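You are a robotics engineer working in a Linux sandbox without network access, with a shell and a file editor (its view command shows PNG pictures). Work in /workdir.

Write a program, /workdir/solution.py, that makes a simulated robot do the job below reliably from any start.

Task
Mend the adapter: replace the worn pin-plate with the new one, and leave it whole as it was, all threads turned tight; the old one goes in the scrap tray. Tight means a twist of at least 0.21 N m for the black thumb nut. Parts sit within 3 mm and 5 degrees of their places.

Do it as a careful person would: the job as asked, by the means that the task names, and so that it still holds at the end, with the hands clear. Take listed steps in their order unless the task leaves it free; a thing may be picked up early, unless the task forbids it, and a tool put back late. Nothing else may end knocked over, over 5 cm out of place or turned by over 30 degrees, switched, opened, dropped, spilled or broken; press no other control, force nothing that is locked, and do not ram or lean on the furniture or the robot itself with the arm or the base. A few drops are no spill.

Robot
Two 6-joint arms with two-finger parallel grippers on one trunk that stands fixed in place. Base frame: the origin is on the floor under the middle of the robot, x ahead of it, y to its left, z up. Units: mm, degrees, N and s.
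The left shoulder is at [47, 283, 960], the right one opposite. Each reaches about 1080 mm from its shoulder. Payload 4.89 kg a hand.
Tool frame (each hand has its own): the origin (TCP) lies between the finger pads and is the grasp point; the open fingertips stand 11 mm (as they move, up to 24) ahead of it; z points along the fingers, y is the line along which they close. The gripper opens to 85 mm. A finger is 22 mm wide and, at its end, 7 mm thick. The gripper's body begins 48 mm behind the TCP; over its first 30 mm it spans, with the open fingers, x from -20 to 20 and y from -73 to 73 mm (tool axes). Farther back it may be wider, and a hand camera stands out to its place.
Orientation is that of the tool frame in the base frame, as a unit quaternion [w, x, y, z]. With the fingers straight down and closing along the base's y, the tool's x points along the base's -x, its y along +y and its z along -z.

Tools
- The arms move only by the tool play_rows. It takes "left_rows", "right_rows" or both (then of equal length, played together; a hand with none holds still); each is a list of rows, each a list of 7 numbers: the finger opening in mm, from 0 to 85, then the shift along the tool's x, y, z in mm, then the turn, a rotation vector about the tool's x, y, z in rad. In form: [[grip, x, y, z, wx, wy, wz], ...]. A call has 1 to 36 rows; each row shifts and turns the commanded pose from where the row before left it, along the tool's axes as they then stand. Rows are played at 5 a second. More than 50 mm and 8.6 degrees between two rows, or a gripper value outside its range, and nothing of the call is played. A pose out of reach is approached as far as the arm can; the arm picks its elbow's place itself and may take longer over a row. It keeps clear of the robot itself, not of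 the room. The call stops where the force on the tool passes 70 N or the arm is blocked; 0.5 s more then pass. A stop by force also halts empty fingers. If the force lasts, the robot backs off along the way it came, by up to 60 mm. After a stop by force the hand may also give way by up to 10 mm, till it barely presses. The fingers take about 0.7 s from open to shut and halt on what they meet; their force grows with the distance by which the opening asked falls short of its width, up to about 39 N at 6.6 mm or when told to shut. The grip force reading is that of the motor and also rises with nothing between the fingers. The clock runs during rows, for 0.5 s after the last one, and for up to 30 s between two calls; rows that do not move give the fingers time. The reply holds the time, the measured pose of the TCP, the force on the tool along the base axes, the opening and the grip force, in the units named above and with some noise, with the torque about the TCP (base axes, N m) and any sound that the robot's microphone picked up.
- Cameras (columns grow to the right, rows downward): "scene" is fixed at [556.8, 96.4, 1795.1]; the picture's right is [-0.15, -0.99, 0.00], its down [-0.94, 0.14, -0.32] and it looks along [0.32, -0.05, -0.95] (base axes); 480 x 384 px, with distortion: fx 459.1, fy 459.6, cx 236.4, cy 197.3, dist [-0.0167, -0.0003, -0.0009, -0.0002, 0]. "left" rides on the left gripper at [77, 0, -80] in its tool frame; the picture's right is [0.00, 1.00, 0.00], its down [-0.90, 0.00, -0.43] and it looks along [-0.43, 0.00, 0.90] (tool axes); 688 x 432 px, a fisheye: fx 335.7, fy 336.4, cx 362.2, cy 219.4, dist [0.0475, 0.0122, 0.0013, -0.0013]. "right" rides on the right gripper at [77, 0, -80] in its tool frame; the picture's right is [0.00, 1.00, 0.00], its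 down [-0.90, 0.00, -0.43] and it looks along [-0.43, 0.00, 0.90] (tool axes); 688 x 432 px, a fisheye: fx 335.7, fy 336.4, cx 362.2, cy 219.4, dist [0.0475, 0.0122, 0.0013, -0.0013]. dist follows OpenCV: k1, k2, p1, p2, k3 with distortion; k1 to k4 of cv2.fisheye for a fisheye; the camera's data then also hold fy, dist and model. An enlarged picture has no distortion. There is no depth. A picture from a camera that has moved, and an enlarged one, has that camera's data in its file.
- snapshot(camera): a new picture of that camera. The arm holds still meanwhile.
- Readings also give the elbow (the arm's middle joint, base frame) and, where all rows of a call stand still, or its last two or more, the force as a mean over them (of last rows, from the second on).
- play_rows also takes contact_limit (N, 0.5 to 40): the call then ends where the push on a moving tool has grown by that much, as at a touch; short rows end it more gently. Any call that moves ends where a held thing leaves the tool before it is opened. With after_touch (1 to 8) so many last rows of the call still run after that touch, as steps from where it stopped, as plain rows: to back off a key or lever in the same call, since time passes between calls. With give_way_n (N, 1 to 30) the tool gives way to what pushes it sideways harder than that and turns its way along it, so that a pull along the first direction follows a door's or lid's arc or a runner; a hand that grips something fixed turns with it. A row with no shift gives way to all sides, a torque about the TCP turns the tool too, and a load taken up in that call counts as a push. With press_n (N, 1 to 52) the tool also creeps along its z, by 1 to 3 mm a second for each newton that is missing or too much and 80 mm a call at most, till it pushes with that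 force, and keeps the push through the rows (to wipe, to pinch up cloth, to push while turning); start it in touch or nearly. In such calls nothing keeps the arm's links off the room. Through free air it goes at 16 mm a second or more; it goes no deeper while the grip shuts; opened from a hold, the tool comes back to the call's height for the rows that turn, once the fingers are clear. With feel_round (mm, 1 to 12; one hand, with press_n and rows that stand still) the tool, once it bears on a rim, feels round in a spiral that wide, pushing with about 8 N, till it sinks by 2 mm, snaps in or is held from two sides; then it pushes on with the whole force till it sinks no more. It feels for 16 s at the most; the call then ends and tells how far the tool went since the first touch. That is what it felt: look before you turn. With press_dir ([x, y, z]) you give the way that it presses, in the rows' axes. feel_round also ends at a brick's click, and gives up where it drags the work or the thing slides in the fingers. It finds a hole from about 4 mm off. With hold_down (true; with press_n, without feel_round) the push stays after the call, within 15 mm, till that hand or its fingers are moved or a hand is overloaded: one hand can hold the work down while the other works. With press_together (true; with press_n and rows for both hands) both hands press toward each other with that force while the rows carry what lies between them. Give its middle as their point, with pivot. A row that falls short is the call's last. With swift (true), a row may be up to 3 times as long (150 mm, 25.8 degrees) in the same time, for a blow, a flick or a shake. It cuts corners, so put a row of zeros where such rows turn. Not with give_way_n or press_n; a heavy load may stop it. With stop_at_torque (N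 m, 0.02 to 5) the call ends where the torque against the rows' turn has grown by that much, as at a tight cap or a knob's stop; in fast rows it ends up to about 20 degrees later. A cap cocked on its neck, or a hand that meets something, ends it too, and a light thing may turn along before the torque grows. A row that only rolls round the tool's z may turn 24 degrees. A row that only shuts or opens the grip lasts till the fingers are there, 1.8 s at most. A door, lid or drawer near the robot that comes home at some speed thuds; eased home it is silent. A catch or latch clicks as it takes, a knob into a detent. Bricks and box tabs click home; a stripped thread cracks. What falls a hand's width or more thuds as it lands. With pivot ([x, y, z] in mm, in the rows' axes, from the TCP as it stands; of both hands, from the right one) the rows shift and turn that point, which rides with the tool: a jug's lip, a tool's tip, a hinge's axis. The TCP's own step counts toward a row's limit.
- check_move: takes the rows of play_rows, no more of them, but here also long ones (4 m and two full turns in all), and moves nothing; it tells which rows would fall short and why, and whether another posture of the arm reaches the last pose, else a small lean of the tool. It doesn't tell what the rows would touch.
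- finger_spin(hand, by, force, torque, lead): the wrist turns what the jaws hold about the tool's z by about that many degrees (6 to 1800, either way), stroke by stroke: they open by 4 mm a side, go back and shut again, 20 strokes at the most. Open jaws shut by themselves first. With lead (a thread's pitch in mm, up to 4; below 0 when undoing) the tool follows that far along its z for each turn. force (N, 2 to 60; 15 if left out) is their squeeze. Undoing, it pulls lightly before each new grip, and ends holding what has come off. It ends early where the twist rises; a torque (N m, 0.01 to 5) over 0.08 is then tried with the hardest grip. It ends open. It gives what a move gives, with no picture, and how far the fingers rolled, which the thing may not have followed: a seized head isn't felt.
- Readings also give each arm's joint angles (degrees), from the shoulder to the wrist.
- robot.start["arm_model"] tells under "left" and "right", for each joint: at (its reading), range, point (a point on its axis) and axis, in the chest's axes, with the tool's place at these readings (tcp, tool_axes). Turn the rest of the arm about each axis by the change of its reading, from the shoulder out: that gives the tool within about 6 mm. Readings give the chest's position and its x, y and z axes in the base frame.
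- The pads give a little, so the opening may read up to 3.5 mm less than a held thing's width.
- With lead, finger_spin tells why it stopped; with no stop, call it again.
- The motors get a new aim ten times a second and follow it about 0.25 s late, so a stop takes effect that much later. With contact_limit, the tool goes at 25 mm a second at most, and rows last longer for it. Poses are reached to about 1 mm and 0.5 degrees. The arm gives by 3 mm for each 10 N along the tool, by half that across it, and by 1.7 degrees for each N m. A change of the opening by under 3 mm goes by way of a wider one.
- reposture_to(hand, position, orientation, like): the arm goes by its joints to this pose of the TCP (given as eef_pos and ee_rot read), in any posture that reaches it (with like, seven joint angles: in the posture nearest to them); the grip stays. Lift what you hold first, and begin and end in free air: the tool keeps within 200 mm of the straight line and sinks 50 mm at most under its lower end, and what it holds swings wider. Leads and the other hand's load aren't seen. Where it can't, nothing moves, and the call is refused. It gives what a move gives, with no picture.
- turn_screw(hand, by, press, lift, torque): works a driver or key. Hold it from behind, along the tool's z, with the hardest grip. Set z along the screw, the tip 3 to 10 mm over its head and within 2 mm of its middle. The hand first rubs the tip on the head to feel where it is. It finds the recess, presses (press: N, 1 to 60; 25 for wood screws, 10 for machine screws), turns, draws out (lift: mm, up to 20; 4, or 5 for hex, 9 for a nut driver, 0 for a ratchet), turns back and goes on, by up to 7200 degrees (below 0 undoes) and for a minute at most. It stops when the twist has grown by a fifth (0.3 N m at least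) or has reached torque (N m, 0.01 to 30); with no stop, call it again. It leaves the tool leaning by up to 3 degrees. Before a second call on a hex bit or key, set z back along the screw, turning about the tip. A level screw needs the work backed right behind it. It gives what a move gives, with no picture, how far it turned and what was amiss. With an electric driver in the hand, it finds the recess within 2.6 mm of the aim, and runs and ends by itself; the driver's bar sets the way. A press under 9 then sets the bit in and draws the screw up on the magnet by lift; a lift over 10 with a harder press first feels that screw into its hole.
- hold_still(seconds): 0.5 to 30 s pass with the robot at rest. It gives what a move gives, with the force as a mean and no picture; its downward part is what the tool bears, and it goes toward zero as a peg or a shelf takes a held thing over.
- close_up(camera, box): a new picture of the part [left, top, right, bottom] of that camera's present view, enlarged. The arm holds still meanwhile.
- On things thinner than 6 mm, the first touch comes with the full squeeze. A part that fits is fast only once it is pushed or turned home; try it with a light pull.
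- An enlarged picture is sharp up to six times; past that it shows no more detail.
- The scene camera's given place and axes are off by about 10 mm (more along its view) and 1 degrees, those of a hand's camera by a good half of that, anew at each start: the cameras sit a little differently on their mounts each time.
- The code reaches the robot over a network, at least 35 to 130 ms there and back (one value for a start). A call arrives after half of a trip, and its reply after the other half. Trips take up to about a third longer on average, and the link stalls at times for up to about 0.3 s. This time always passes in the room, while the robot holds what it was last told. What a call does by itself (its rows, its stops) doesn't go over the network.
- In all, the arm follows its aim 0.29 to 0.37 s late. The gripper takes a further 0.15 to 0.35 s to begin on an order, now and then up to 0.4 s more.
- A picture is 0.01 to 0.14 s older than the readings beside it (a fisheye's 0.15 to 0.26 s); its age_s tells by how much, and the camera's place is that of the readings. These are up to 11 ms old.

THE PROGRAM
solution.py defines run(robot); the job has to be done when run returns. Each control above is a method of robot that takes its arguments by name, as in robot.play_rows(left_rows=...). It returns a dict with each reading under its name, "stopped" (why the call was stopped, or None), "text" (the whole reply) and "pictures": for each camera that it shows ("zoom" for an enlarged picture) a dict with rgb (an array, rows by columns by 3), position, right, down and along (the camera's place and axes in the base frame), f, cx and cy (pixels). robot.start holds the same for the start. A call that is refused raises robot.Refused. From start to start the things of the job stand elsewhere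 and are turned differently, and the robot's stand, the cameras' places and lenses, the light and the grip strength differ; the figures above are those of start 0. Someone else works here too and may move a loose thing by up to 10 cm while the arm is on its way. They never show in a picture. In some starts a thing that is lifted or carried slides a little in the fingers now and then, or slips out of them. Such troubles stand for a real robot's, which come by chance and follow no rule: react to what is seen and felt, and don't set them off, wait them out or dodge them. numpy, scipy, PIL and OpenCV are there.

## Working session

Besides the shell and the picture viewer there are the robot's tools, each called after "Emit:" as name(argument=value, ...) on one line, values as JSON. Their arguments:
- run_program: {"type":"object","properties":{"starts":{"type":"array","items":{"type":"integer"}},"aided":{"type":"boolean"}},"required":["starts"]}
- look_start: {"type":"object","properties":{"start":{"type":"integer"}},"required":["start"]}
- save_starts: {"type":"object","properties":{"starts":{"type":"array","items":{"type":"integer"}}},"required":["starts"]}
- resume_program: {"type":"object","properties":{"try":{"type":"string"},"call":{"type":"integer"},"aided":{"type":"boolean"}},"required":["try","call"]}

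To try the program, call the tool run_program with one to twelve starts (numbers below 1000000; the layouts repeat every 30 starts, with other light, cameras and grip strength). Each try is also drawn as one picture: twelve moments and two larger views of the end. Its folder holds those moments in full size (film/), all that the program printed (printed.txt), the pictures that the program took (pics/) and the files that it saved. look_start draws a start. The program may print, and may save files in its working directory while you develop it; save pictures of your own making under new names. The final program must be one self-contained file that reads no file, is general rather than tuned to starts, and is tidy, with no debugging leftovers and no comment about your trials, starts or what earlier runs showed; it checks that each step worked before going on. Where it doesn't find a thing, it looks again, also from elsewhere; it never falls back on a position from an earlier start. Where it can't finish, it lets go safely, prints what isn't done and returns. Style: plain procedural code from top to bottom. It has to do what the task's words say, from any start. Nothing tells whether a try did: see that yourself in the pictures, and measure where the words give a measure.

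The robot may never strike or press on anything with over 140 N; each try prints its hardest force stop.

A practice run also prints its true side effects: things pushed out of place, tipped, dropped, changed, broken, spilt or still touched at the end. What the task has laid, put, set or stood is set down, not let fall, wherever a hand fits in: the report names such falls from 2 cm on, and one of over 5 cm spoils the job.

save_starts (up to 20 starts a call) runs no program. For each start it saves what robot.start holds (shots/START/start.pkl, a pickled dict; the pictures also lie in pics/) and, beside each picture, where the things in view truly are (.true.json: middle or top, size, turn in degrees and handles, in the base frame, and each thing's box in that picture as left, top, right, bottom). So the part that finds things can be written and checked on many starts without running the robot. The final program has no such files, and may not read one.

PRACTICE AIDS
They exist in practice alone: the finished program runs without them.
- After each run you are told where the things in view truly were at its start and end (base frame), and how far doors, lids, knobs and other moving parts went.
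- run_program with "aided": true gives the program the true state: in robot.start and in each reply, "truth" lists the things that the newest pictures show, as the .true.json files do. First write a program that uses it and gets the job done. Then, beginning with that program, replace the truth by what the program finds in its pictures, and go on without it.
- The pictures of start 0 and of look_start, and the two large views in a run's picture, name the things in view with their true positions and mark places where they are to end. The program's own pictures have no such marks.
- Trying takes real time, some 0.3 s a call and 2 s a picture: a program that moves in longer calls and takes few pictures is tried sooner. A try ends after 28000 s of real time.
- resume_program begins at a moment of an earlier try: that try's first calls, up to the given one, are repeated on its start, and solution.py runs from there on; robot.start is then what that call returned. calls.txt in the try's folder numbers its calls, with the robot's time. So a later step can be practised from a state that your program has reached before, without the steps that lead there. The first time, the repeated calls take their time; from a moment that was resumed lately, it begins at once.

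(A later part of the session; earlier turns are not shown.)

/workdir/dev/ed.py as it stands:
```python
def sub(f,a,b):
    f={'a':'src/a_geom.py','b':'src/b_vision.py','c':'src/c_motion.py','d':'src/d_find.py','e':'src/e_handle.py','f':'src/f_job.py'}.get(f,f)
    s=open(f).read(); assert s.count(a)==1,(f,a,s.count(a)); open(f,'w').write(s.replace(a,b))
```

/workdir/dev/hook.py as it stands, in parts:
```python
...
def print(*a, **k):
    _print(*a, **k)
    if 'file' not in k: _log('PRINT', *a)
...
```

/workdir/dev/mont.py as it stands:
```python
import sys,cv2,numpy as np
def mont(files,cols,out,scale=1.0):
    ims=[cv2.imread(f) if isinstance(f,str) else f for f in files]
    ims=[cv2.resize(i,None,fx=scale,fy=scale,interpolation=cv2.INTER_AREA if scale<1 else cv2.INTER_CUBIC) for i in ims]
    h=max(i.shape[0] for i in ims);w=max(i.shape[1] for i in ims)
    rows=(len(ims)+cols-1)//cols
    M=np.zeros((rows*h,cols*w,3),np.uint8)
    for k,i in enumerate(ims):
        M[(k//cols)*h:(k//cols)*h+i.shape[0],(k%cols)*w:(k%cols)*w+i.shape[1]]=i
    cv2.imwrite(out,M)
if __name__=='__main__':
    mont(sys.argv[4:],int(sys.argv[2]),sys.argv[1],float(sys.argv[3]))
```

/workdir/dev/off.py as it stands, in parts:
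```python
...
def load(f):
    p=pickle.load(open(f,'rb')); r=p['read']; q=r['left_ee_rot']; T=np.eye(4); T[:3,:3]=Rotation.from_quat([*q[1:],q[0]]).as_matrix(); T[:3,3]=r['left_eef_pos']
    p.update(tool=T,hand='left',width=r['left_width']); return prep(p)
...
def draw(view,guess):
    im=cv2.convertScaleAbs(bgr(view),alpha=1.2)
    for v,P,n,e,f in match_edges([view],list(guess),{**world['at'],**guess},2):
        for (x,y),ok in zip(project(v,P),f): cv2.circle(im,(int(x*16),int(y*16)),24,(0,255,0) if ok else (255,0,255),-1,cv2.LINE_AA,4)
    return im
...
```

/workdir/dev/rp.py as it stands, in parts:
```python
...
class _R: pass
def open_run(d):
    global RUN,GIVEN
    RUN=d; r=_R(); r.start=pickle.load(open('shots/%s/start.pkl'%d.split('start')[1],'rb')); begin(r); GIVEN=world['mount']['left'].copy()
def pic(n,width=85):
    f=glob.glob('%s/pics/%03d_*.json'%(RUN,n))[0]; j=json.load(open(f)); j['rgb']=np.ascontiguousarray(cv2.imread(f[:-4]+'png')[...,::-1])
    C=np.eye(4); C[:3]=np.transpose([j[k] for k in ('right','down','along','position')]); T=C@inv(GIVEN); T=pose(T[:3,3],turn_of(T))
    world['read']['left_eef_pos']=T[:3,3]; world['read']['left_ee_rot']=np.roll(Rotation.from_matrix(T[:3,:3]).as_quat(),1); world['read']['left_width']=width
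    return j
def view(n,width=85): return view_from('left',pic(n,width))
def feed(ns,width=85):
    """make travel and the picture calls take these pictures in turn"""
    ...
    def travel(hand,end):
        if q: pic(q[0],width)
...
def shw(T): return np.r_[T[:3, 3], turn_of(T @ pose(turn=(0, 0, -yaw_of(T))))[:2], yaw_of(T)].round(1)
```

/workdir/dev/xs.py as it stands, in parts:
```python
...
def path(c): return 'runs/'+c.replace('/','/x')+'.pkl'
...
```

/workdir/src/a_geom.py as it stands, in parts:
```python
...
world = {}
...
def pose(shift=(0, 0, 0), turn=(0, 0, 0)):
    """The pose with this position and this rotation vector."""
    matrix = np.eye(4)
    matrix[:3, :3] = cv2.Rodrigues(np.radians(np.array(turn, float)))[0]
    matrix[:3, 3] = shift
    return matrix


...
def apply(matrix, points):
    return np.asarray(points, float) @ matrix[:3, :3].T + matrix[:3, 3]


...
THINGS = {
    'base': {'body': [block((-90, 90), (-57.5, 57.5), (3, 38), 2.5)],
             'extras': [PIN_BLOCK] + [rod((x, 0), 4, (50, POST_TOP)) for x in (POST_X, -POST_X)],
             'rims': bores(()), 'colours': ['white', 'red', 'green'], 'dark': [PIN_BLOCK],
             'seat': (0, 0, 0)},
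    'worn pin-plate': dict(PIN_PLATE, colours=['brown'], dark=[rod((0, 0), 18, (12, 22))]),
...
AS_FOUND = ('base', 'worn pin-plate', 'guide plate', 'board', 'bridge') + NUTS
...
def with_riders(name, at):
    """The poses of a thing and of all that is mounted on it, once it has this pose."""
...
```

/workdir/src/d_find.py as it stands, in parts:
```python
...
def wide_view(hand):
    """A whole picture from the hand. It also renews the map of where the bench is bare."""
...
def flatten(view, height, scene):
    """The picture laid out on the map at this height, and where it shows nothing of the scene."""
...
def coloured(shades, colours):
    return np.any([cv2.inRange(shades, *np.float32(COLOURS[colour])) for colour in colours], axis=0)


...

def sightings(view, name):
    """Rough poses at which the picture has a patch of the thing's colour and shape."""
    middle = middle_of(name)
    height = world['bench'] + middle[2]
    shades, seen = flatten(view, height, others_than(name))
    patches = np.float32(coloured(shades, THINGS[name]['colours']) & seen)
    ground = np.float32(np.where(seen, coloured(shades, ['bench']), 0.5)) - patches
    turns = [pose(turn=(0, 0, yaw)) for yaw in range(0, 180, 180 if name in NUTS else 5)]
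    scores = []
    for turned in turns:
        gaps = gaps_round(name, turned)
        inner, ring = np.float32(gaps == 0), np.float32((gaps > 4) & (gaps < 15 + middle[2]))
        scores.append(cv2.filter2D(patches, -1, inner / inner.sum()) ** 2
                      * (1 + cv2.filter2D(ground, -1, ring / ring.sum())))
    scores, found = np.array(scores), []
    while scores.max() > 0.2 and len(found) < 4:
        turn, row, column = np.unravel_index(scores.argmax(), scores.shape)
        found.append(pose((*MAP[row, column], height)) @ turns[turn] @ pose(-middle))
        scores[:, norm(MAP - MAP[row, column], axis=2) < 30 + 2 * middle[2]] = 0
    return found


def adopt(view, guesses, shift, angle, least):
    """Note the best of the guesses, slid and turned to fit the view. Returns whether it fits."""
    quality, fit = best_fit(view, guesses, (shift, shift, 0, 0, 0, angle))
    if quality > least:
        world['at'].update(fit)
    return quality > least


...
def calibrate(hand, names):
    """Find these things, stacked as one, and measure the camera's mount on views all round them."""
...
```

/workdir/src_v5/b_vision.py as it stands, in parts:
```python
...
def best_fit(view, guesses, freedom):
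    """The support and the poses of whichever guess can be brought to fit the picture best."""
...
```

View /workdir/runs/028_start46/film.png

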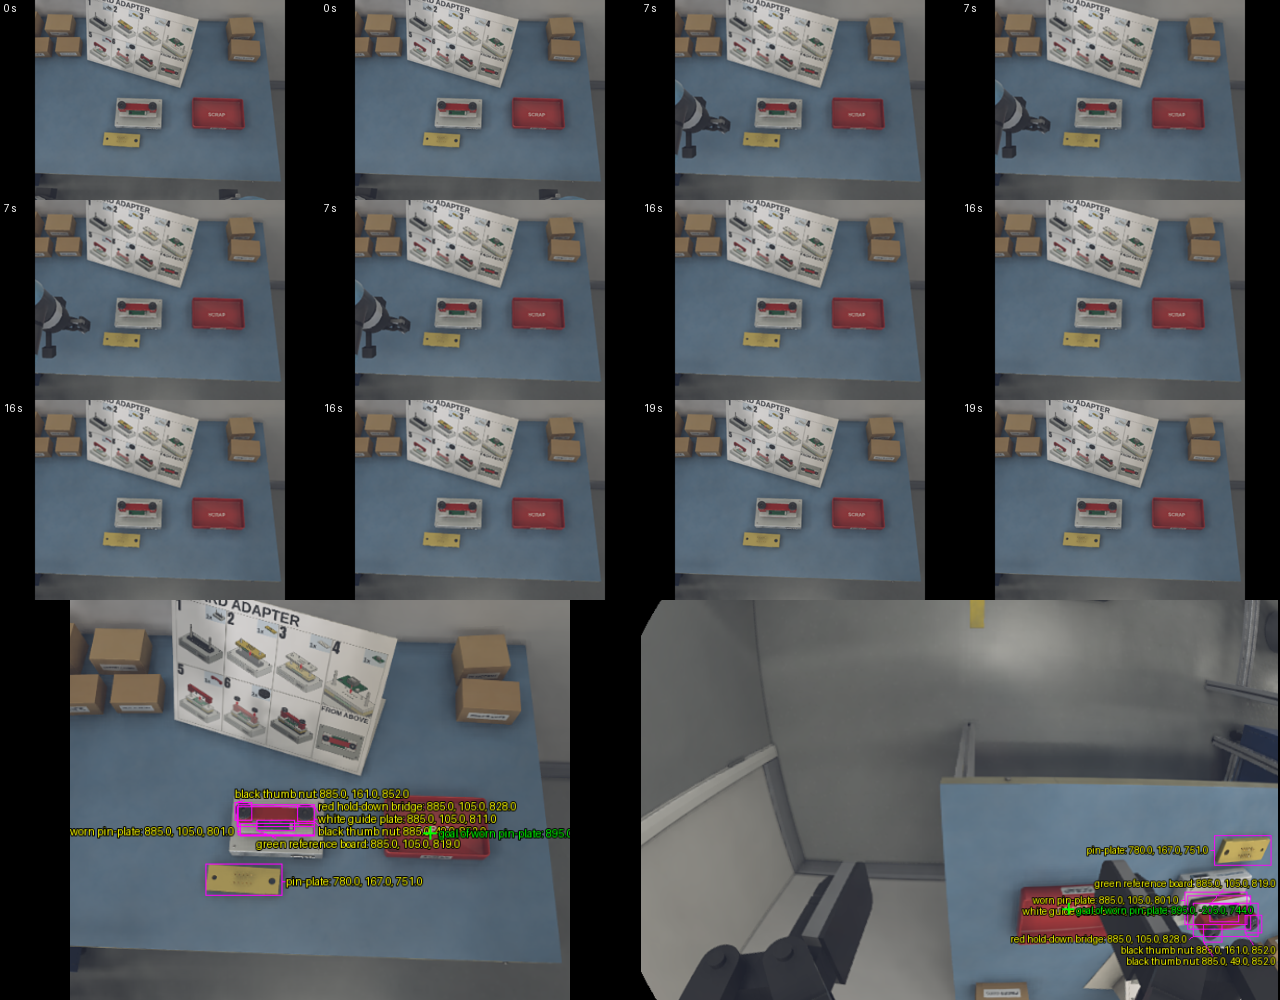

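View /workdir/runs/028_start47/film.png

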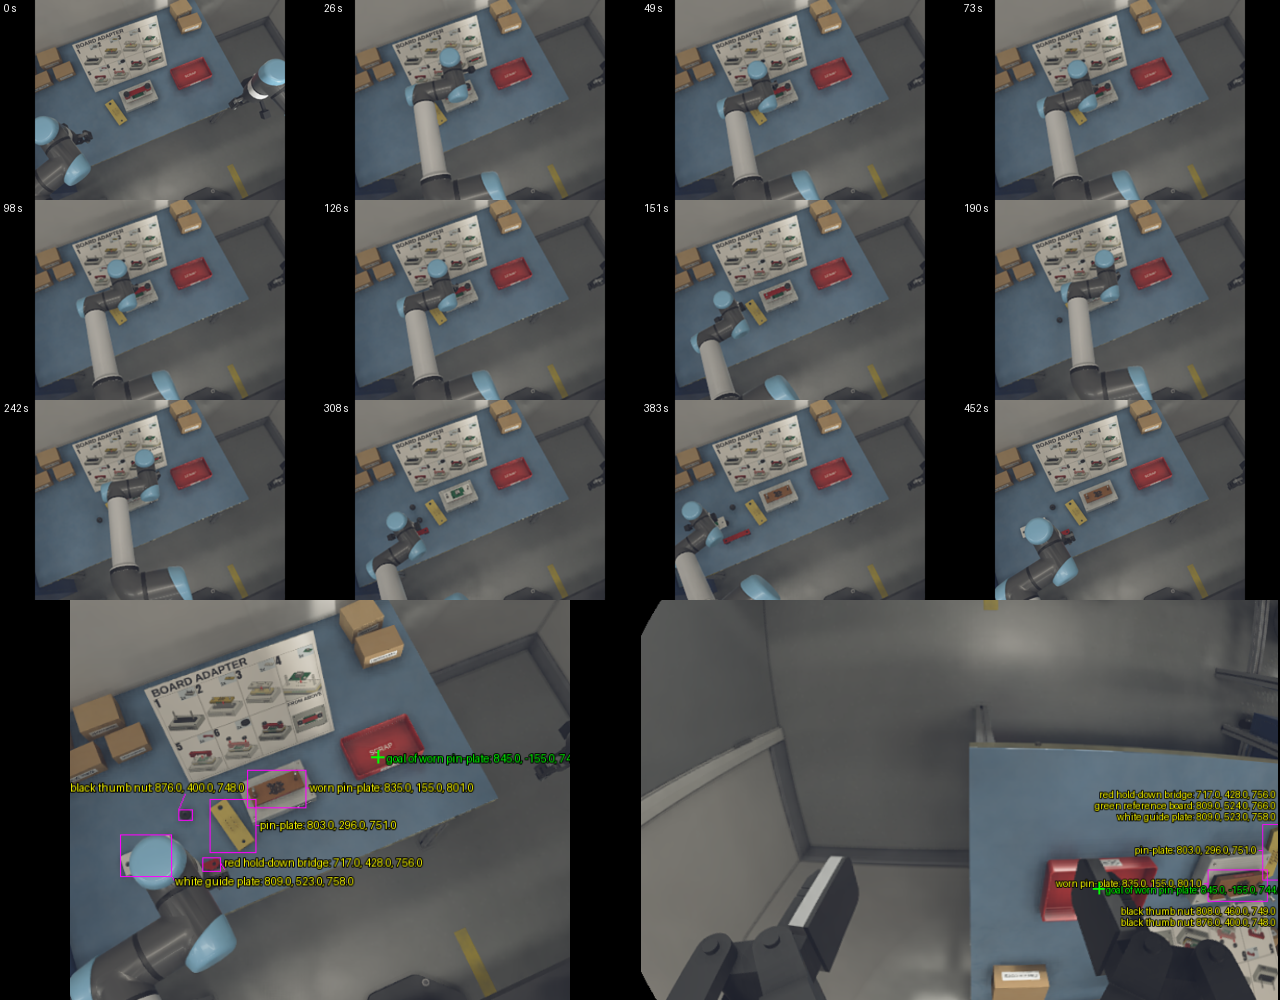

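View /workdir/runs/028_start48/film.png

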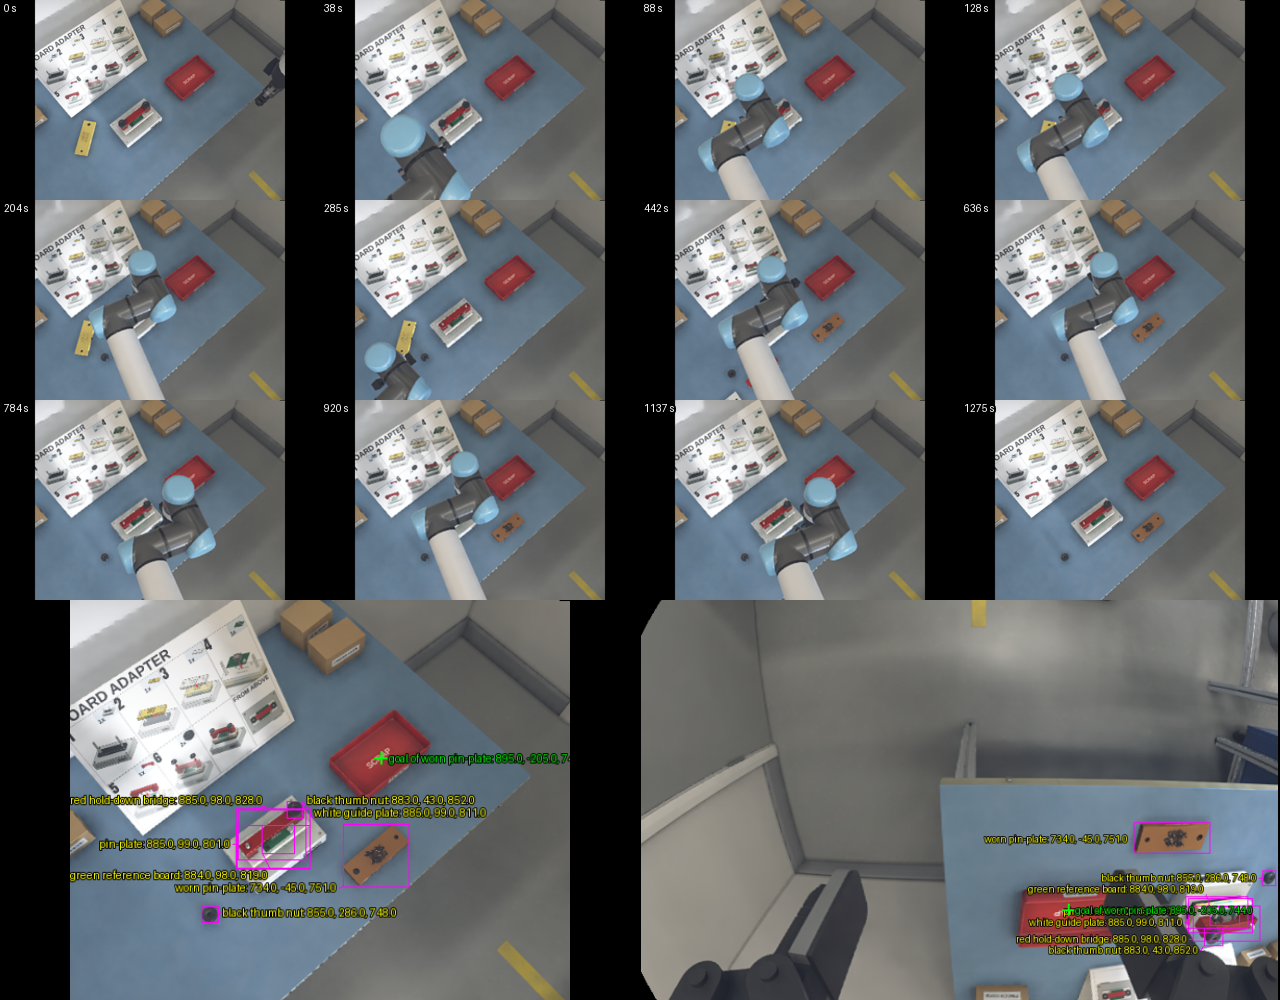

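Emit:
save_starts(starts=[42,45,46,47,48])

```text
shots/42: start.pkl, pics/000_scene.true.json, pics/000_right.true.json, pics/000_left.true.json
shots/45: start.pkl, pics/000_scene.true.json, pics/000_right.true.json, pics/000_left.true.json
shots/46: start.pkl, pics/000_scene.true.json, pics/000_right.true.json, pics/000_left.true.json
shots/47: start.pkl, pics/000_scene.true.json, pics/000_right.true.json, pics/000_left.true.json
shots/48: start.pkl, pics/000_scene.true.json, pics/000_right.true.json, pics/000_left.true.json
```

```bash
cd /workdir && cat > dev/v1.py <<'EOF'
exec(open('dev/rp.py').read())
open_run('runs/028_start46'); feed([4]); travel('left',None); v=wide_view('left')
def stack(at): return {name: at @ pose(THINGS[name]['seat']) for name in AS_FOUND}
for s in sightings(v,'base'):
    q,f=best_fit(v,[stack(s)],(15,15,6,0,0,8)); print(shw(s),q,shw(f['base']))
q,f=best_fit(v,[stack(pose((885,105,740),(0,0,90)))],(15,15,6,0,0,8)); print('true',q,shw(f['base']))
q,f=best_fit(v,map(stack,sightings(v,'base')),(15,15,6,0,0,8))
shades,seen=flatten(v,760,{})
p=np.uint8(coloured(shades,THINGS['base']['colours'])&seen)*255; b=np.uint8(coloured(shades,['bench'])&seen)*255
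m=cv2.resize(np.dstack([b,p,p]).transpose(1,0,2)[::-1,::-1],None,fx=1.54,fy=1.54,interpolation=0)
im=draw(v,f); cv2.imwrite('dev/o.png',np.hstack([im,cv2.resize(m,(m.shape[1],im.shape[0]))]))
EOF
python dev/v1.py
```

```text
[ 905.  -197.5  740.     0.     0.    95. ] 0.42227186730423877 [ 905.7 -201.7  741.6    0.     0.    94.1]
[1140.  240.  740.    0.    0.   75.] 0.6266000816224971 [1133.7  236.8  739.2    0.     0.    81.7]
[1147.5  147.5  740.     0.     0.   175. ] 0.533668644377655 [1152.1  151.1  740.8    0.     0.  -179.1]
[ 912.5 -270.   740.     0.     0.    95. ] 0.48089039910739256 [ 911.9 -273.1  740.4    0.     0.    94. ]
true 0.9807406998266319 [887.4 102.5 743.1   0.    0.   90.2]
```

View /workdir/dev/o.png

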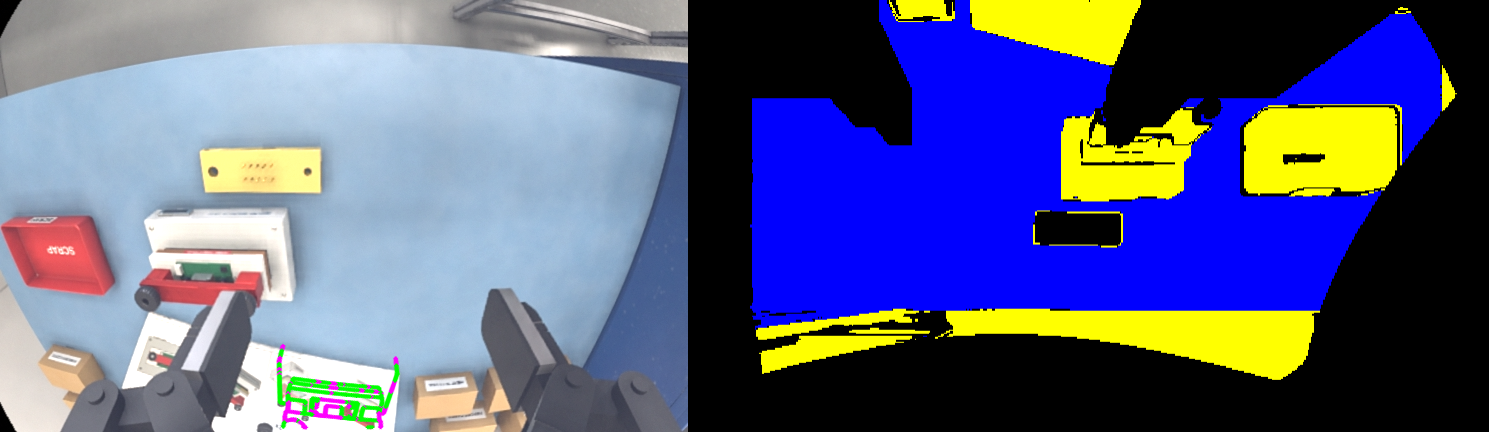

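```bash
cd /workdir && cat > dev/v2.py <<'EOF'
exec(open('dev/rp.py').read())
import inspect as _i, re, os
src=open('src/d_find.py').read(); s=src[src.index('def sightings'):src.index('def adopt')]
exec(s.replace('len(found) < 4','len(found) < 12').replace('found.append(','SC.append(scores.max()); found.append('))
def stack(at): return {name: at @ pose(THINGS[name]['seat']) for name in AS_FOUND}
done=set()
for d in sorted(glob.glob('runs/0[12]*'),reverse=True):
    n=int(d.split('start')[1])
    if n in done or n%2!=int(sys.argv[1]) or not os.path.exists(d+'/pics/004_left.png') or not os.path.exists(d+'/pics/000_left.json'): continue
    j=json.load(open(d+'/pics/004_left.json'))
    if norm(np.subtract(j['position'],(673,280,1110)))>40: continue
    done.add(n); open_run('runs/xx_start%d'%(n%30)); RUN=d
    tr=[t for t in json.load(open('shots/%d/pics/000_scene.true.json'%(n%30))) if 'bridge' in t['name']][0]['centre']
    feed([4]); travel('left',None); v=wide_view('left'); SC=[]; out=[]
    for k,s in enumerate(sightings(v,'base')):
        q,f=best_fit(v,[stack(s)],(15,15,6,0,0,8)); ok=norm(f['base'][:2,3]-tr[:2])<25
        out.append(('*' if ok else '')+'%d,%d:%.1f/%.2f'%(*s[:2,3],SC[k],q))
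    print(n,*out,flush=True)
EOF
export OMP_NUM_THREADS=1; python dev/v2.py 0 > /tmp/a 2>&1 & python dev/v2.py 1 >/tmp/b 2>&1; wait; cat /tmp/a /tmp/b | cut -c1-170
```

```text
Traceback (most recent call last):
  File "/workdir/dev/v2.py", line 13, in <module>
    tr=[t for t in json.load(open('shots/%d/pics/000_scene.true.json'%(n%30))) if 'bridge' in t['name']][0]['centre']
                                                                                              ~^^^^^^^^
TypeError: string indices must be integers, not 'str'
Traceback (most recent call last):
  File "/workdir/dev/v2.py", line 13, in <module>
    tr=[t for t in json.load(open('shots/%d/pics/000_scene.true.json'%(n%30))) if 'bridge' in t['name']][0]['centre']
                                                                                              ~^^^^^^^^
TypeError: string indices must be integers, not 'str'
```

```bash
cd /workdir && p=runs/028_start47/pics; python dev/mont.py dev/o1.png 3 0.7 $p/093_left.png $p/158_left.png $p/176_left.png $p/195_left.png $p/198_left.png $p/286_left.png; for n in 093 158 176 195 198 286; do python -c "import json;j=json.load(open('$p/${n}_left.json'));print($n,j['position'],j['right'])"; done; p=runs/028_start48/pics; python dev/mont.py dev/o2.png 4 0.5 $p/313_zoom.png $p/319_zoom.png $p/321_zoom.png $p/327_zoom.png $p/395_zoom.png  $p/409_zoom.png $p/433_zoom.png $p/694_zoom.png; sed -n 280,362p runs/028_start48/calls.txt | tr '\n' ';'
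```

```text
158 [871.8, 475.7, 886.9] [1.0, 0.0062, 0.0045]
176 [717.3, 504.6, 907.0] [1.0, -0.0025, 0.0001]
195 [808.9, 596.8, 882.0] [1.0, -0.0022, 0.0047]
198 [806.4, 599.0, 858.2] [1.0, -0.0025, 0.0048]
286 [807.7, 586.6, 865.9] [1.0, 0.0031, 0.005]
280 622.5 s close_up;281 626.7 s play_rows;282 628.0 s play_rows;283 629.4 s play_rows;284 630.7 s play_rows;285 632.0 s play_rows;286 633.4 s play_rows;287 634.7 s play_rows;288 636.1 s play_rows;289 638.2 s play_rows;290 642.2 s play_rows;291 643.5 s play_rows;292 645.5 s play_rows;293 651.0 s play_rows;294 653.2 s play_rows;295 657.1 s play_rows;296 658.5 s play_rows;297 660.4 s play_rows;298 664.4 s play_rows;299 666.9 s play_rows;300 670.9 s play_rows;301 672.2 s play_rows;302 674.0 s play_rows;303 677.9 s play_rows;304 680.1 s play_rows;305 684.0 s play_rows;306 685.4 s play_rows;307 687.3 s play_rows;308 691.2 s play_rows;309 693.8 s play_rows;310 697.8 s play_rows;311 699.1 s play_rows;312 701.0 s play_rows;313 706.2 s play_rows;314 708.4 s play_rows;315 712.3 s play_rows;316 713.6 s play_rows;317 715.4 s play_rows;318 720.1 s play_rows;319 722.7 s play_rows;320 726.6 s play_rows;321 728.0 s play_rows;322 729.7 s play_rows;323 734.5 s play_rows;324 736.5 s play_rows;325 740.4 s play_rows;326 741.7 s play_rows;327 743.7 s play_rows;328 748.3 s play_rows;329 750.0 s play_rows;330 752.6 s play_rows;331 753.9 s play_rows;332 755.9 s play_rows;333 757.2 s play_rows;334 758.5 s play_rows;335 759.9 s play_rows;336 761.2 s play_rows;337 762.6 s play_rows;338 763.9 s play_rows;339 765.3 s play_rows;340 766.6 s play_rows;341 768.0 s play_rows;342 770.5 s play_rows;343 772.3 s play_rows;344 772.4 s close_up;345 772.5 s check_move;346 776.7 s play_rows;347 776.7 s snapshot;348 777.4 s check_move;349 780.1 s play_rows;350 780.2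 s snapshot;351 780.9 s check_move;352 784.1 s play_rows;353 784.1 s snapshot;354 784.8 s check_move;355 791.9 s check_move;356 795.4 s play_rows;357 795.5 s close_up;358 796.9 s play_rows;359 798.2 s play_rows;360 800.8 s play_rows;361 802.1 s play_rows;362 803.5 s play_rows;  File "<string>", line 1
    import json;j=json.load(open('runs/028_start47/pics/093_left.json'));print(093,j['position'],j['right'])
                                                                               ^
SyntaxError: leading zeros in decimal integer literals are not permitted; use an 0o prefix for octal integers
```

View /workdir/dev/o1.png

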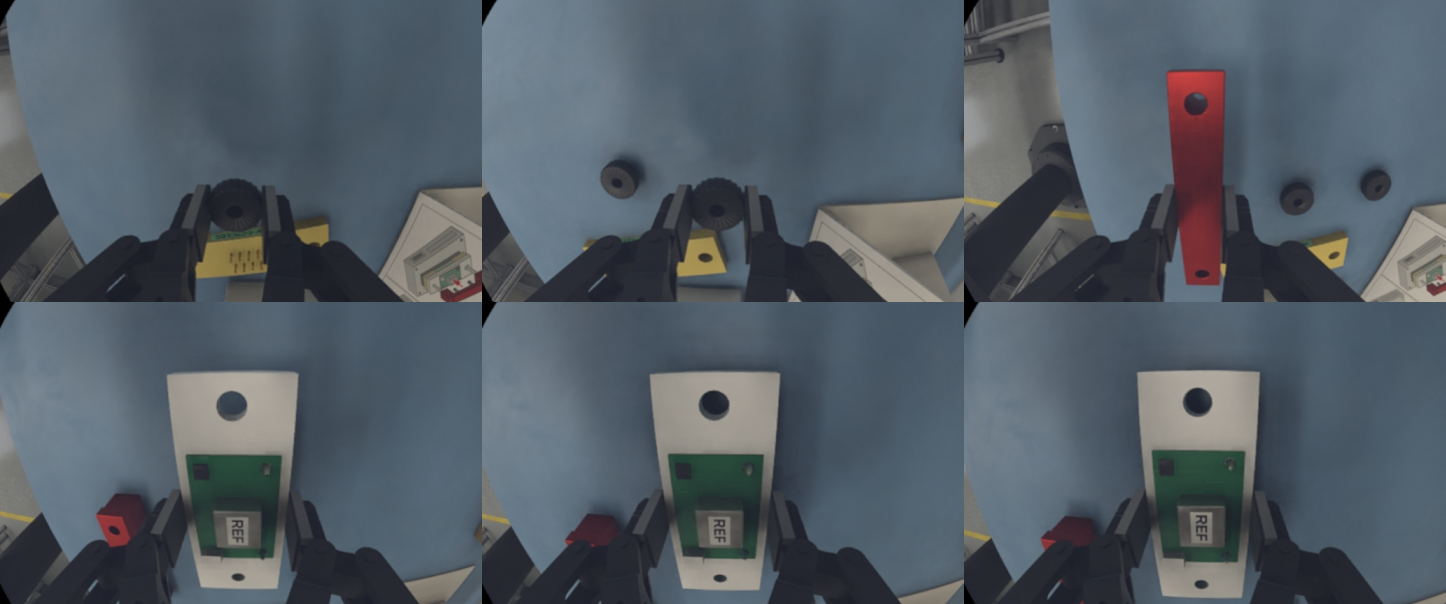

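View /workdir/dev/o2.png

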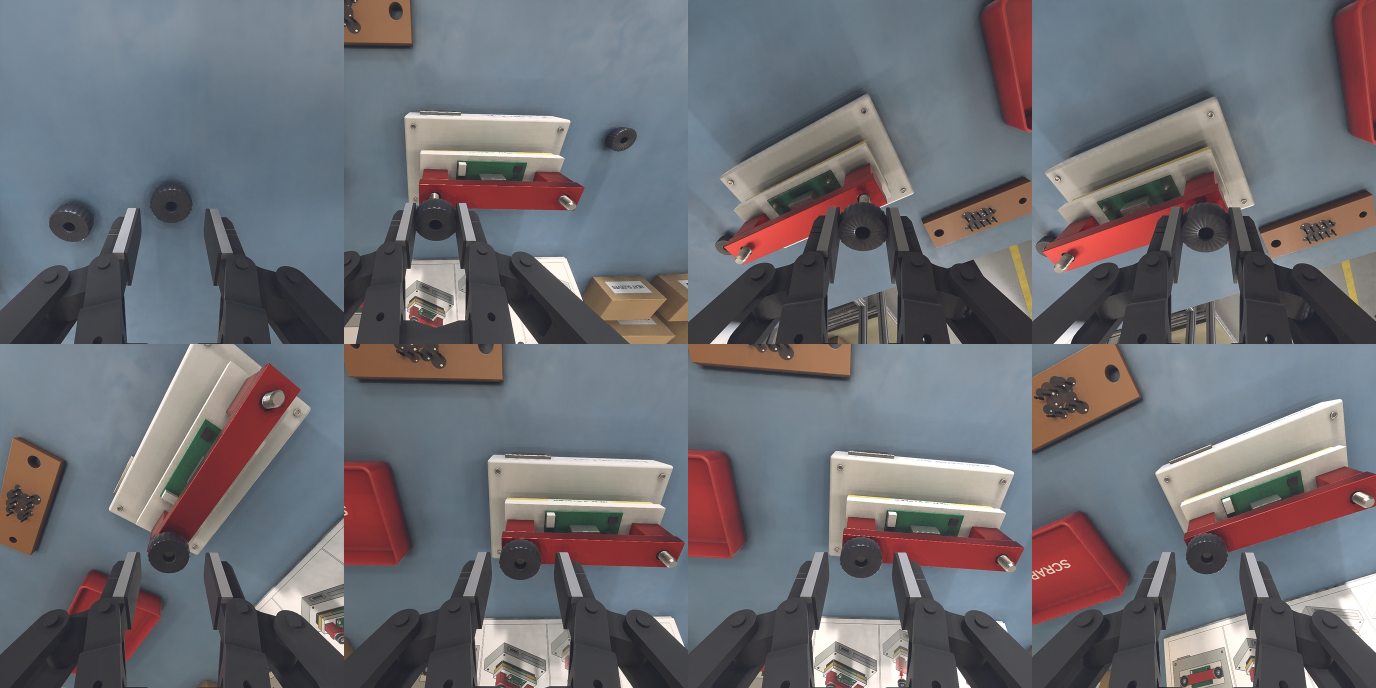

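```bash
cd /workdir && python -c "
import json;j=json.load(open('shots/4/pics/000_scene.true.json'));print(str(j)[:600])"; cat > dev/v3.py <<'EOF'
exec(open('dev/rp.py').read())
open_run('runs/028_start48'); feed([4,7,8,10,11,14,15,18,19]); calibrate('left',AS_FOUND); print(shw(world['at']['base']))
world['at']['new pin-plate']=world['at'].pop('worn pin-plate'); n1=world['at'].pop('first nut'); n2=world['at'].pop('second nut')
for n,w in ((310,35),(319,29),(321,29),(327,29),(395,40),(409,40),(433,40),(454,40),(694,40)):
    v=view(n,w); q,f=best_fit(v,[with_riders('base',world['at']['base'])],(8,8,0,0,0,5)); print(n,round(q,2),shw(f['base']),apply(f['base'],(-56,0,104)),v['tool'][:3,3],end=' ')
    if n>390:
        q,f=best_fit(v,[{'second nut':n2}],(8,8,0,0,0,5)); print(round(q,2),shw(f['second nut']),end='')
    print()
EOF
python dev/v3.py
```

```text
{'time_s': 0.0, 'things': [{'name': 'pin-plate', 'centre': [718.0, 218.0, 751.0], 'size': [140.0, 50.0, 22.0], 'yaw': -173.0, 'tilt': 0, 'foot_top_z': [740.0, 762.0], 'box': [136, 208, 167, 272]}, {'name': 'white guide plate', 'centre': [835.0, 105.0, 811.0], 'size': [140.0, 54.0, 18.0], 'yaw': -90.0, 'tilt': 0, 'foot_top_z': [802.0, 820.0], 'box': [163, 164, 226, 193]}, {'name': 'green reference board', 'centre': [835.0, 105.0, 819.0], 'size': [68.0, 44.0, 14.0], 'yaw': -90.0, 'tilt': 0, 'foot_top_z': [812.0, 826.0], 'box': [179, 178, 210, 189]}, {'name': 'red hold-down bridge', 'centre': [83
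[885.9 105.9 740.6   0.    0.   90. ]
310 0.96 [885.5 106.2 740.6   0.    0.   89.1] [884.69  50.17 844.6 ] [884.74 106.55 881.12] 
319 0.94 [886.  105.8 740.6   0.    0.   89.2] [885.23  49.85 844.6 ] [883.16  50.23 890.96] 
321 0.9 [885.5 106.  740.6   0.    0.   89. ] [884.59  50.06 844.6 ] [885.91  51.56 890.73] 
327 0.91 [883.2 104.7 740.6   0.    0.   87.3] [880.59  48.81 844.6 ] [881.58  49.54 876.34] 
395 0.88 [885.7  99.5 740.6   0.    0.   88.9] [884.61  43.47 844.6 ] [883.82  49.55 895.16] 0.93 [884.7  44.3 844.6   0.    0.   90. ]
409 0.89 [885.9  99.6 740.6   0.    0.   89. ] [884.89  43.6  844.6 ] [874.58  45.17 893.19] 0.93 [884.7  44.2 844.6   0.    0.   90. ]
433 0.9 [886.1  99.6 740.6   0.    0.   88.9] [885.07  43.58 844.6 ] [876.76  42.41 893.63] 0.89 [884.9  44.  844.6   0.    0.   90.1]
454 0.9 [886.1  99.8 740.6   0.    0.   89. ] [885.08  43.83 844.6 ] [874.15  43.77 897.93] 0.93 [884.9  44.3 844.6   0.    0.   90. ]
694 0.88 [885.7  99.4 740.6   0.    0.   88.7] [884.39  43.45 844.6 ] [878.4   46.2  895.71] 0.93 [884.4  43.9 844.6   0.    0.   90. ]
```

```bash
cd /workdir && sed -i "s/json.load(open('shots\/%d\/pics\/000_scene.true.json'%(n%30))) if/json.load(open('shots\/%d\/pics\/000_scene.true.json'%(n%30)))['things'] if/" dev/v2.py; export OMP_NUM_THREADS=1; python dev/v2.py 0 > /tmp/a 2>&1 & python dev/v2.py 1 >/tmp/b 2>&1; wait; cat /tmp/a /tmp/b | cut -c1-170
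```

```text
52 892,-192:1.3/0.39 *877,95:1.2/0.96 897,-265:1.0/0.39 590,-120:0.9/0.05 1022,247:0.9/0.50 612,-52:0.6/0.06 1142,117:0.6/0.42 1067,302:0.6/0.54 1027,175:0.5/0.57 912,157
50 1142,155:1.3/0.75 902,-195:1.2/0.44 910,-267:1.1/0.44 *887,97:1.1/0.97 607,-110:0.9/0.08 595,-40:0.7/0.12 890,25:0.5/0.63 1147,82:0.5/0.67 620,27:0.5/0.08 1147,227:0.4
48 1147,230:1.4/0.58 895,-187:1.3/0.36 *882,100:1.2/0.97 900,-260:1.0/0.44 1142,140:1.0/0.64 605,-102:0.6/0.11 1087,190:0.6/0.66 615,-30:0.6/0.09 887,27:0.5/0.58 602,40:0
46 905,-197:1.2/0.43 1140,240:1.2/0.63 1147,150:1.1/0.56 912,-270:1.1/0.49 *887,100:1.0/0.98 605,-115:1.0/0.06 592,-45:0.7/0.02 1147,312:0.6/0.46 900,30:0.6/0.63 1087,190
44 *827,197:1.5/0.97 840,-92:1.3/0.45 1015,-370:1.1/0.15 842,-165:1.0/0.46 1122,360:1.0/0.66 1072,205:0.8/0.58 942,-370:0.7/0.12 1077,305:0.7/0.64 1115,147:0.6/0.52 830,1
42 845,-200:1.4/0.54 *835,90:1.3/0.87 1050,212:1.1/0.53 850,-272:0.9/0.55 1085,150:0.7/0.59 1105,257:0.6/0.56 837,17:0.6/0.52 *830,162:0.5/0.64 840,-127:0.5/0.47 1037,282
4 *842,95:1.3/0.96 852,-195:1.3/0.50 857,-267:0.9/0.49 1040,147:0.9/0.59 1112,142:0.9/0.56 845,22:0.6/0.56 837,167:0.5/0.67 847,-122:0.5/0.44 1080,207:0.4/0.32 585,-105:0
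26 885,-205:1.4/0.41 1147,280:1.3/0.69 *882,105:1.2/0.94 1137,150:0.9/0.57 605,-120:0.9/0.17 882,-132:0.8/0.43 1092,235:0.7/0.69 582,-52:0.6/0.12 1140,352:0.5/0.60 880,-2
24 897,-180:1.3/0.30 *880,110:1.2/0.94 1052,247:1.0/0.54 902,-252:1.0/0.37 590,-107:1.0/0.10 1065,177:0.6/0.61 612,-40:0.6/0.07 1107,292:0.6/0.53 885,37:0.5/0.46 1120,132
2 845,-237:1.3/0.56 *830,52:1.2/0.97 1017,167:1.1/0.58 1092,152:0.9/0.52 835,-20:0.7/0.59 857,-307:0.6/0.55 842,-165:0.5/0.51 1147,107:0.5/0.67 827,125:0.5/0.64 947,155:0
8 *835,107:1.4/0.98 845,-187:1.3/0.54 1025,252:0.9/0.62 850,-260:0.9/0.52 1047,185:0.7/0.47 1080,297:0.6/0.58 865,42:0.6/0.53 925,2:0.5/0.64 832,-117:0.5/0.54 1145,175:0.
14 *832,205:1.5/0.94 842,-120:1.4/0.28 1010,-352:1.1/0.13 1120,362:1.0/0.62 840,-47:0.9/0.29 937,-350:0.8/0.12 1070,200:0.8/0.55 1075,307:0.7/0.58 1115,145:0.5/0.51 1082,
10 *845,197:1.4/0.97 857,-97:1.3/0.42 1025,-372:1.1/0.09 1080,272:1.1/0.56 862,-170:1.0/0.46 952,-372:0.8/0.04 1087,177:0.7/0.62 1135,317:0.7/0.55 1140,127:0.6/0.45 1097,
0 905,-200:1.2/0.37 1137,225:1.2/0.60 *890,95:1.1/0.96 592,-115:1.0/0.03 1147,137:1.0/0.60 912,-272:1.0/0.41 605,-45:0.7/0.07 1082,180:0.7/0.66 617,25:0.5/0.05 895,22:0.5
40 *825,202:1.5/0.98 835,-127:1.4/0.40 1007,-357:1.1/0.10 1057,277:1.0/0.64 832,-55:1.0/0.42 935,-355:0.8/0.18 1062,190:0.7/0.63 1115,320:0.6/0.61 1112,137:0.6/0.52 825,1
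38 847,-207:1.3/0.42 *832,92:1.2/0.97 1032,245:0.9/0.67 855,-280:0.8/0.45 1050,165:0.7/0.49 832,20:0.7/0.55 1095,280:0.6/0.51 917,-15:0.6/0.55 1145,160:0.6/0.44 817,-142:
36 852,-227:1.4/0.52 *837,62:1.3/0.96 842,-10:0.7/0.59 865,-297:0.7/0.53 1125,147:0.6/0.52 1147,-335:0.5/0.67 847,-155:0.5/0.52 837,135:0.5/0.59 845,-82:0.4/0.52 1087,-29
34 *830,102:1.4/0.96 842,-185:1.3/0.52 845,-257:0.9/0.47 1032,150:0.9/0.51 1107,142:0.8/0.46 832,30:0.6/0.51 830,175:0.5/0.64 837,-112:0.5/0.50 892,137:0.4/0.50 1075,207:
32 852,-240:1.3/0.41 *837,57:1.2/0.97 1027,172:1.1/0.57 1105,152:0.9/0.50 842,-15:0.8/0.62 865,-310:0.6/0.49 847,-167:0.5/0.47 835,130:0.4/0.67 957,160:0.4/0.56 1147,210:
30 892,-170:1.4/0.33 *880,107:1.2/0.95 1087,197:1.1/0.59 592,-97:1.0/0.15 892,-242:0.9/0.37 1147,237:0.7/0.53 1132,130:0.7/0.65 605,-27:0.6/0.08 622,42:0.5/0.08 1082,270:
28 1142,157:1.4/0.63 887,-187:1.2/0.42 *880,100:1.1/0.95 890,-260:1.0/0.41 587,-105:0.9/0.18 610,-37:0.6/0.08 917,-122:0.6/0.56 1072,170:0.5/0.64 892,30:0.5/0.62 952,-225
6 845,-230:1.4/0.48 *832,55:1.4/0.91 1147,-342:0.8/0.59 857,-300:0.6/0.49 835,-17:0.6/0.54 1140,132:0.6/0.41 1060,-312:0.5/0.65 840,-157:0.5/0.51 832,127:0.5/0.57 1040,-2
22 900,-185:1.3/0.44 *882,102:1.1/0.98 905,-257:1.0/0.48 1027,265:0.9/0.65 610,-95:0.9/0.12 587,-27:0.6/0.06 1027,192:0.6/0.62 1082,310:0.6/0.55 1135,120:0.5/0.46 917,165
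12 842,-187:1.4/0.55 *830,100:1.4/0.98 1045,217:1.1/0.57 847,-260:0.9/0.53 1080,152:0.7/0.52 1090,272:0.6/0.49 832,27:0.6/0.57 837,-115:0.5/0.46 1145,122:0.5/0.51 1147,23
20 902,-172:1.3/0.35 1147,175:1.3/0.59 *887,107:1.3/0.94 597,-107:1.1/0.07 905,-245:1.0/0.40 610,-37:0.7/0.08 622,32:0.5/0.06 1147,247:0.5/0.52 895,-100:0.4/0.40 597,-180
18 1147,240:1.5/0.66 892,-180:1.3/0.40 *877,107:1.1/0.96 1147,152:1.1/0.60 897,-252:1.0/0.42 607,-105:0.9/0.10 1090,197:0.7/0.70 585,-37:0.6/0.05 890,37:0.5/0.55 620,25:0
16 897,-182:1.3/0.38 *887,105:1.1/0.97 1145,145:1.1/0.54 1140,242:1.1/0.66 590,-100:1.0/0.11 900,-255:0.9/0.39 605,-30:0.7/0.09 1147,315:0.6/0.47 1090,190:0.5/0.60 622,40
53 892,-182:1.3/0.42 *880,105:1.2/0.97 1090,162:1.0/0.56 892,-255:1.0/0.44 590,-110:0.9/0.05 602,-40:0.6/0.09 1147,120:0.5/0.54 1020,175:0.5/0.62 617,30:0.5/0.06 885,32:0
51 895,-185:1.3/0.30 *882,102:1.2/0.98 1037,240:1.0/0.54 897,-257:1.0/0.38 1082,295:0.6/0.52 1087,155:0.6/0.62 610,-77:0.6/0.10 615,-5:0.5/0.07 895,32:0.5/0.56 1142,255:0
49 892,-152:1.4/0.49 *877,157:1.3/0.97 1022,-377:1.1/0.25 1065,292:1.0/0.62 607,-117:0.8/0.14 887,-80:0.8/0.44 950,-377:0.7/0.19 595,-47:0.7/0.13 1052,222:0.6/0.64 1105,1
47 *837,137:1.4/0.97 845,-190:1.3/0.42 995,260:0.9/0.59 842,-117:0.9/0.43 1027,170:0.7/0.50 1052,302:0.7/0.54 1142,307:0.7/0.35 1027,-370:0.6/0.23 1137,127:0.5/0.59 837,6
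45 *837,97:1.3/0.97 842,-195:1.3/0.46 1017,165:1.1/0.51 1097,150:0.9/0.45 847,-267:0.8/0.46 897,-150:0.6/0.43 872,35:0.6/0.45 880,155:0.5/0.66 950,-95:0.5/0.54 1147,-332:
43 *827,150:1.5/0.98 842,-180:1.4/0.47 1062,182:1.0/0.64 837,-107:1.0/0.40 1022,-372:0.8/0.17 1132,167:0.7/0.43 830,77:0.5/0.40 955,-397:0.5/0.18 837,-252:0.5/0.30 1107,2
9 887,-122:1.3/0.51 *870,160:1.3/0.95 1015,-380:1.0/0.11 892,-195:0.9/0.38 1055,320:0.9/0.54 590,-87:0.8/0.13 942,-382:0.6/0.05 1010,265:0.6/0.59 1125,332:0.6/0.40 1032,1
5 855,-187:1.3/0.46 *842,100:1.3/0.97 1047,210:1.2/0.63 862,-260:1.0/0.47 1090,152:0.7/0.48 842,27:0.6/0.46 1112,240:0.6/0.54 840,172:0.5/0.40 850,-115:0.4/0.47 1055,282:
21 897,-185:1.3/0.43 *885,105:1.1/0.98 1040,245:1.0/0.58 902,-257:1.0/0.47 592,-110:0.9/0.06 1085,300:0.6/0.55 615,-42:0.6/0.08 1085,160:0.6/0.65 897,35:0.5/0.55 620,30:0
17 *827,145:1.3/0.98 840,-147:1.3/0.51 842,-220:1.0/0.50 992,277:0.9/0.65 992,205:0.8/0.62 1050,320:0.7/0.53 1140,325:0.7/0.39 832,72:0.6/0.50 1145,132:0.5/0.60 1027,142:
11 850,-195:1.3/0.47 *837,95:1.3/0.98 1127,187:1.1/0.63 862,-265:1.0/0.49 842,22:0.6/0.54 1140,117:0.6/0.62 1072,142:0.5/0.57 835,167:0.5/0.66 845,-122:0.4/0.55 1060,212:
1 897,-185:1.3/0.33 1147,282:1.2/0.64 *887,102:1.2/0.96 605,-115:1.1/0.09 900,-257:1.0/0.39 1137,150:0.9/0.56 592,-45:0.7/0.10 1102,227:0.7/0.66 1142,355:0.6/0.55 622,20:
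3 *842,142:1.4/0.96 855,-147:1.3/0.43 860,-220:1.1/0.41 995,205:1.0/0.44 1147,240:0.7/0.44 900,-92:0.7/0.37 1060,235:0.6/0.53 1142,135:0.5/0.40 845,70:0.5/0.45 840,215:0.
41 857,-205:1.3/0.50 *842,92:1.3/0.98 1127,182:1.1/0.60 862,-277:0.9/0.52 845,20:0.6/0.62 1062,152:0.5/0.64 1140,112:0.5/0.57 852,-132:0.5/0.46 842,165:0.4/0.65 585,-112:
39 890,-132:1.3/0.42 *877,155:1.2/0.97 895,-205:1.0/0.34 1062,312:0.9/0.54 590,-90:0.8/0.15 1012,-370:0.7/0.16 1037,205:0.6/0.56 1135,322:0.6/0.46 1005,270:0.5/0.66 612,-
37 1145,142:1.4/0.60 852,-197:1.3/0.47 *840,95:1.3/0.96 860,-270:0.9/0.47 1075,155:0.6/0.60 842,22:0.6/0.50 907,-152:0.5/0.49 837,167:0.5/0.40 840,-127:0.4/0.46 1147,-327
35 *842,100:1.3/0.97 852,-187:1.3/0.49 1050,210:1.2/0.66 857,-260:0.9/0.48 1095,155:0.7/0.54 842,27:0.6/0.60 1115,240:0.6/0.53 842,172:0.5/0.55 847,-115:0.4/0.39 1057,282
33 *835,150:1.4/0.98 847,-145:1.2/0.50 852,-217:1.0/0.49 987,210:1.0/0.48 1147,245:0.7/0.33 1050,245:0.6/0.50 892,-90:0.6/0.40 837,77:0.6/0.58 1122,137:0.5/0.39 1042,165:
31 900,-195:1.2/0.34 1145,152:1.1/0.54 *885,100:1.1/0.97 1142,292:1.1/0.59 905,-267:1.0/0.39 592,-110:0.9/0.05 1130,222:0.7/0.57 615,-42:0.6/0.08 897,30:0.6/0.50 1140,365
29 *845,107:1.4/0.97 855,-175:1.4/0.37 1032,230:1.0/0.55 855,-247:0.9/0.38 1087,275:0.6/0.52 1080,160:0.6/0.51 1027,-370:0.5/0.20 845,35:0.5/0.49 850,-102:0.5/0.40 592,-9
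27 *832,200:1.5/0.97 845,-97:1.3/0.42 1020,-377:1.1/0.10 847,-170:1.0/0.44 1025,300:0.9/0.67 947,-375:0.8/0.01 1030,210:0.7/0.64 1082,342:0.7/0.54 1075,155:0.6/0.53 832,1
19 892,-145:1.3/0.40 *890,145:1.2/0.98 1055,242:1.0/0.55 895,-217:1.0/0.35 605,-117:0.9/0.15 1085,307:0.7/0.41 1077,175:0.6/0.55 1020,-377:0.6/0.18 592,-47:0.6/0.12 1132,
7 1145,145:1.4/0.61 *837,97:1.3/0.97 850,-195:1.3/0.47 857,-267:0.9/0.44 840,25:0.6/0.59 1075,157:0.6/0.58 905,-150:0.5/0.41 835,170:0.5/0.45 837,-125:0.4/0.39 915,-225:0
15 *840,102:1.3/0.97 847,-187:1.3/0.51 1022,170:1.1/0.61 852,-260:0.9/0.51 1092,152:0.8/0.56 902,-142:0.6/0.51 875,40:0.6/0.48 885,157:0.5/0.71 952,-90:0.5/0.57 952,182:0
23 890,-180:1.3/0.37 *877,107:1.2/0.95 1087,167:1.0/0.55 892,-252:1.0/0.37 592,-112:0.9/0.05 615,-45:0.6/0.09 1020,190:0.5/0.54 920,-115:0.5/0.41 1147,127:0.5/0.52 882,35
13 *837,152:1.5/0.98 850,-167:1.4/0.49 1065,185:1.0/0.61 847,-95:0.9/0.39 1025,-370:0.8/0.18 1135,167:0.7/0.54 955,-387:0.6/0.00 837,80:0.5/0.46 847,-240:0.5/0.32 1115,23
25 850,-235:1.3/0.54 *835,52:1.2/0.96 1095,152:1.1/0.53 837,-20:0.6/0.58 862,-305:0.5/0.53 845,-162:0.4/0.42 1030,182:0.4/0.55 822,122:0.4/0.51 942,-185:0.4/0.34 1015,-13
```

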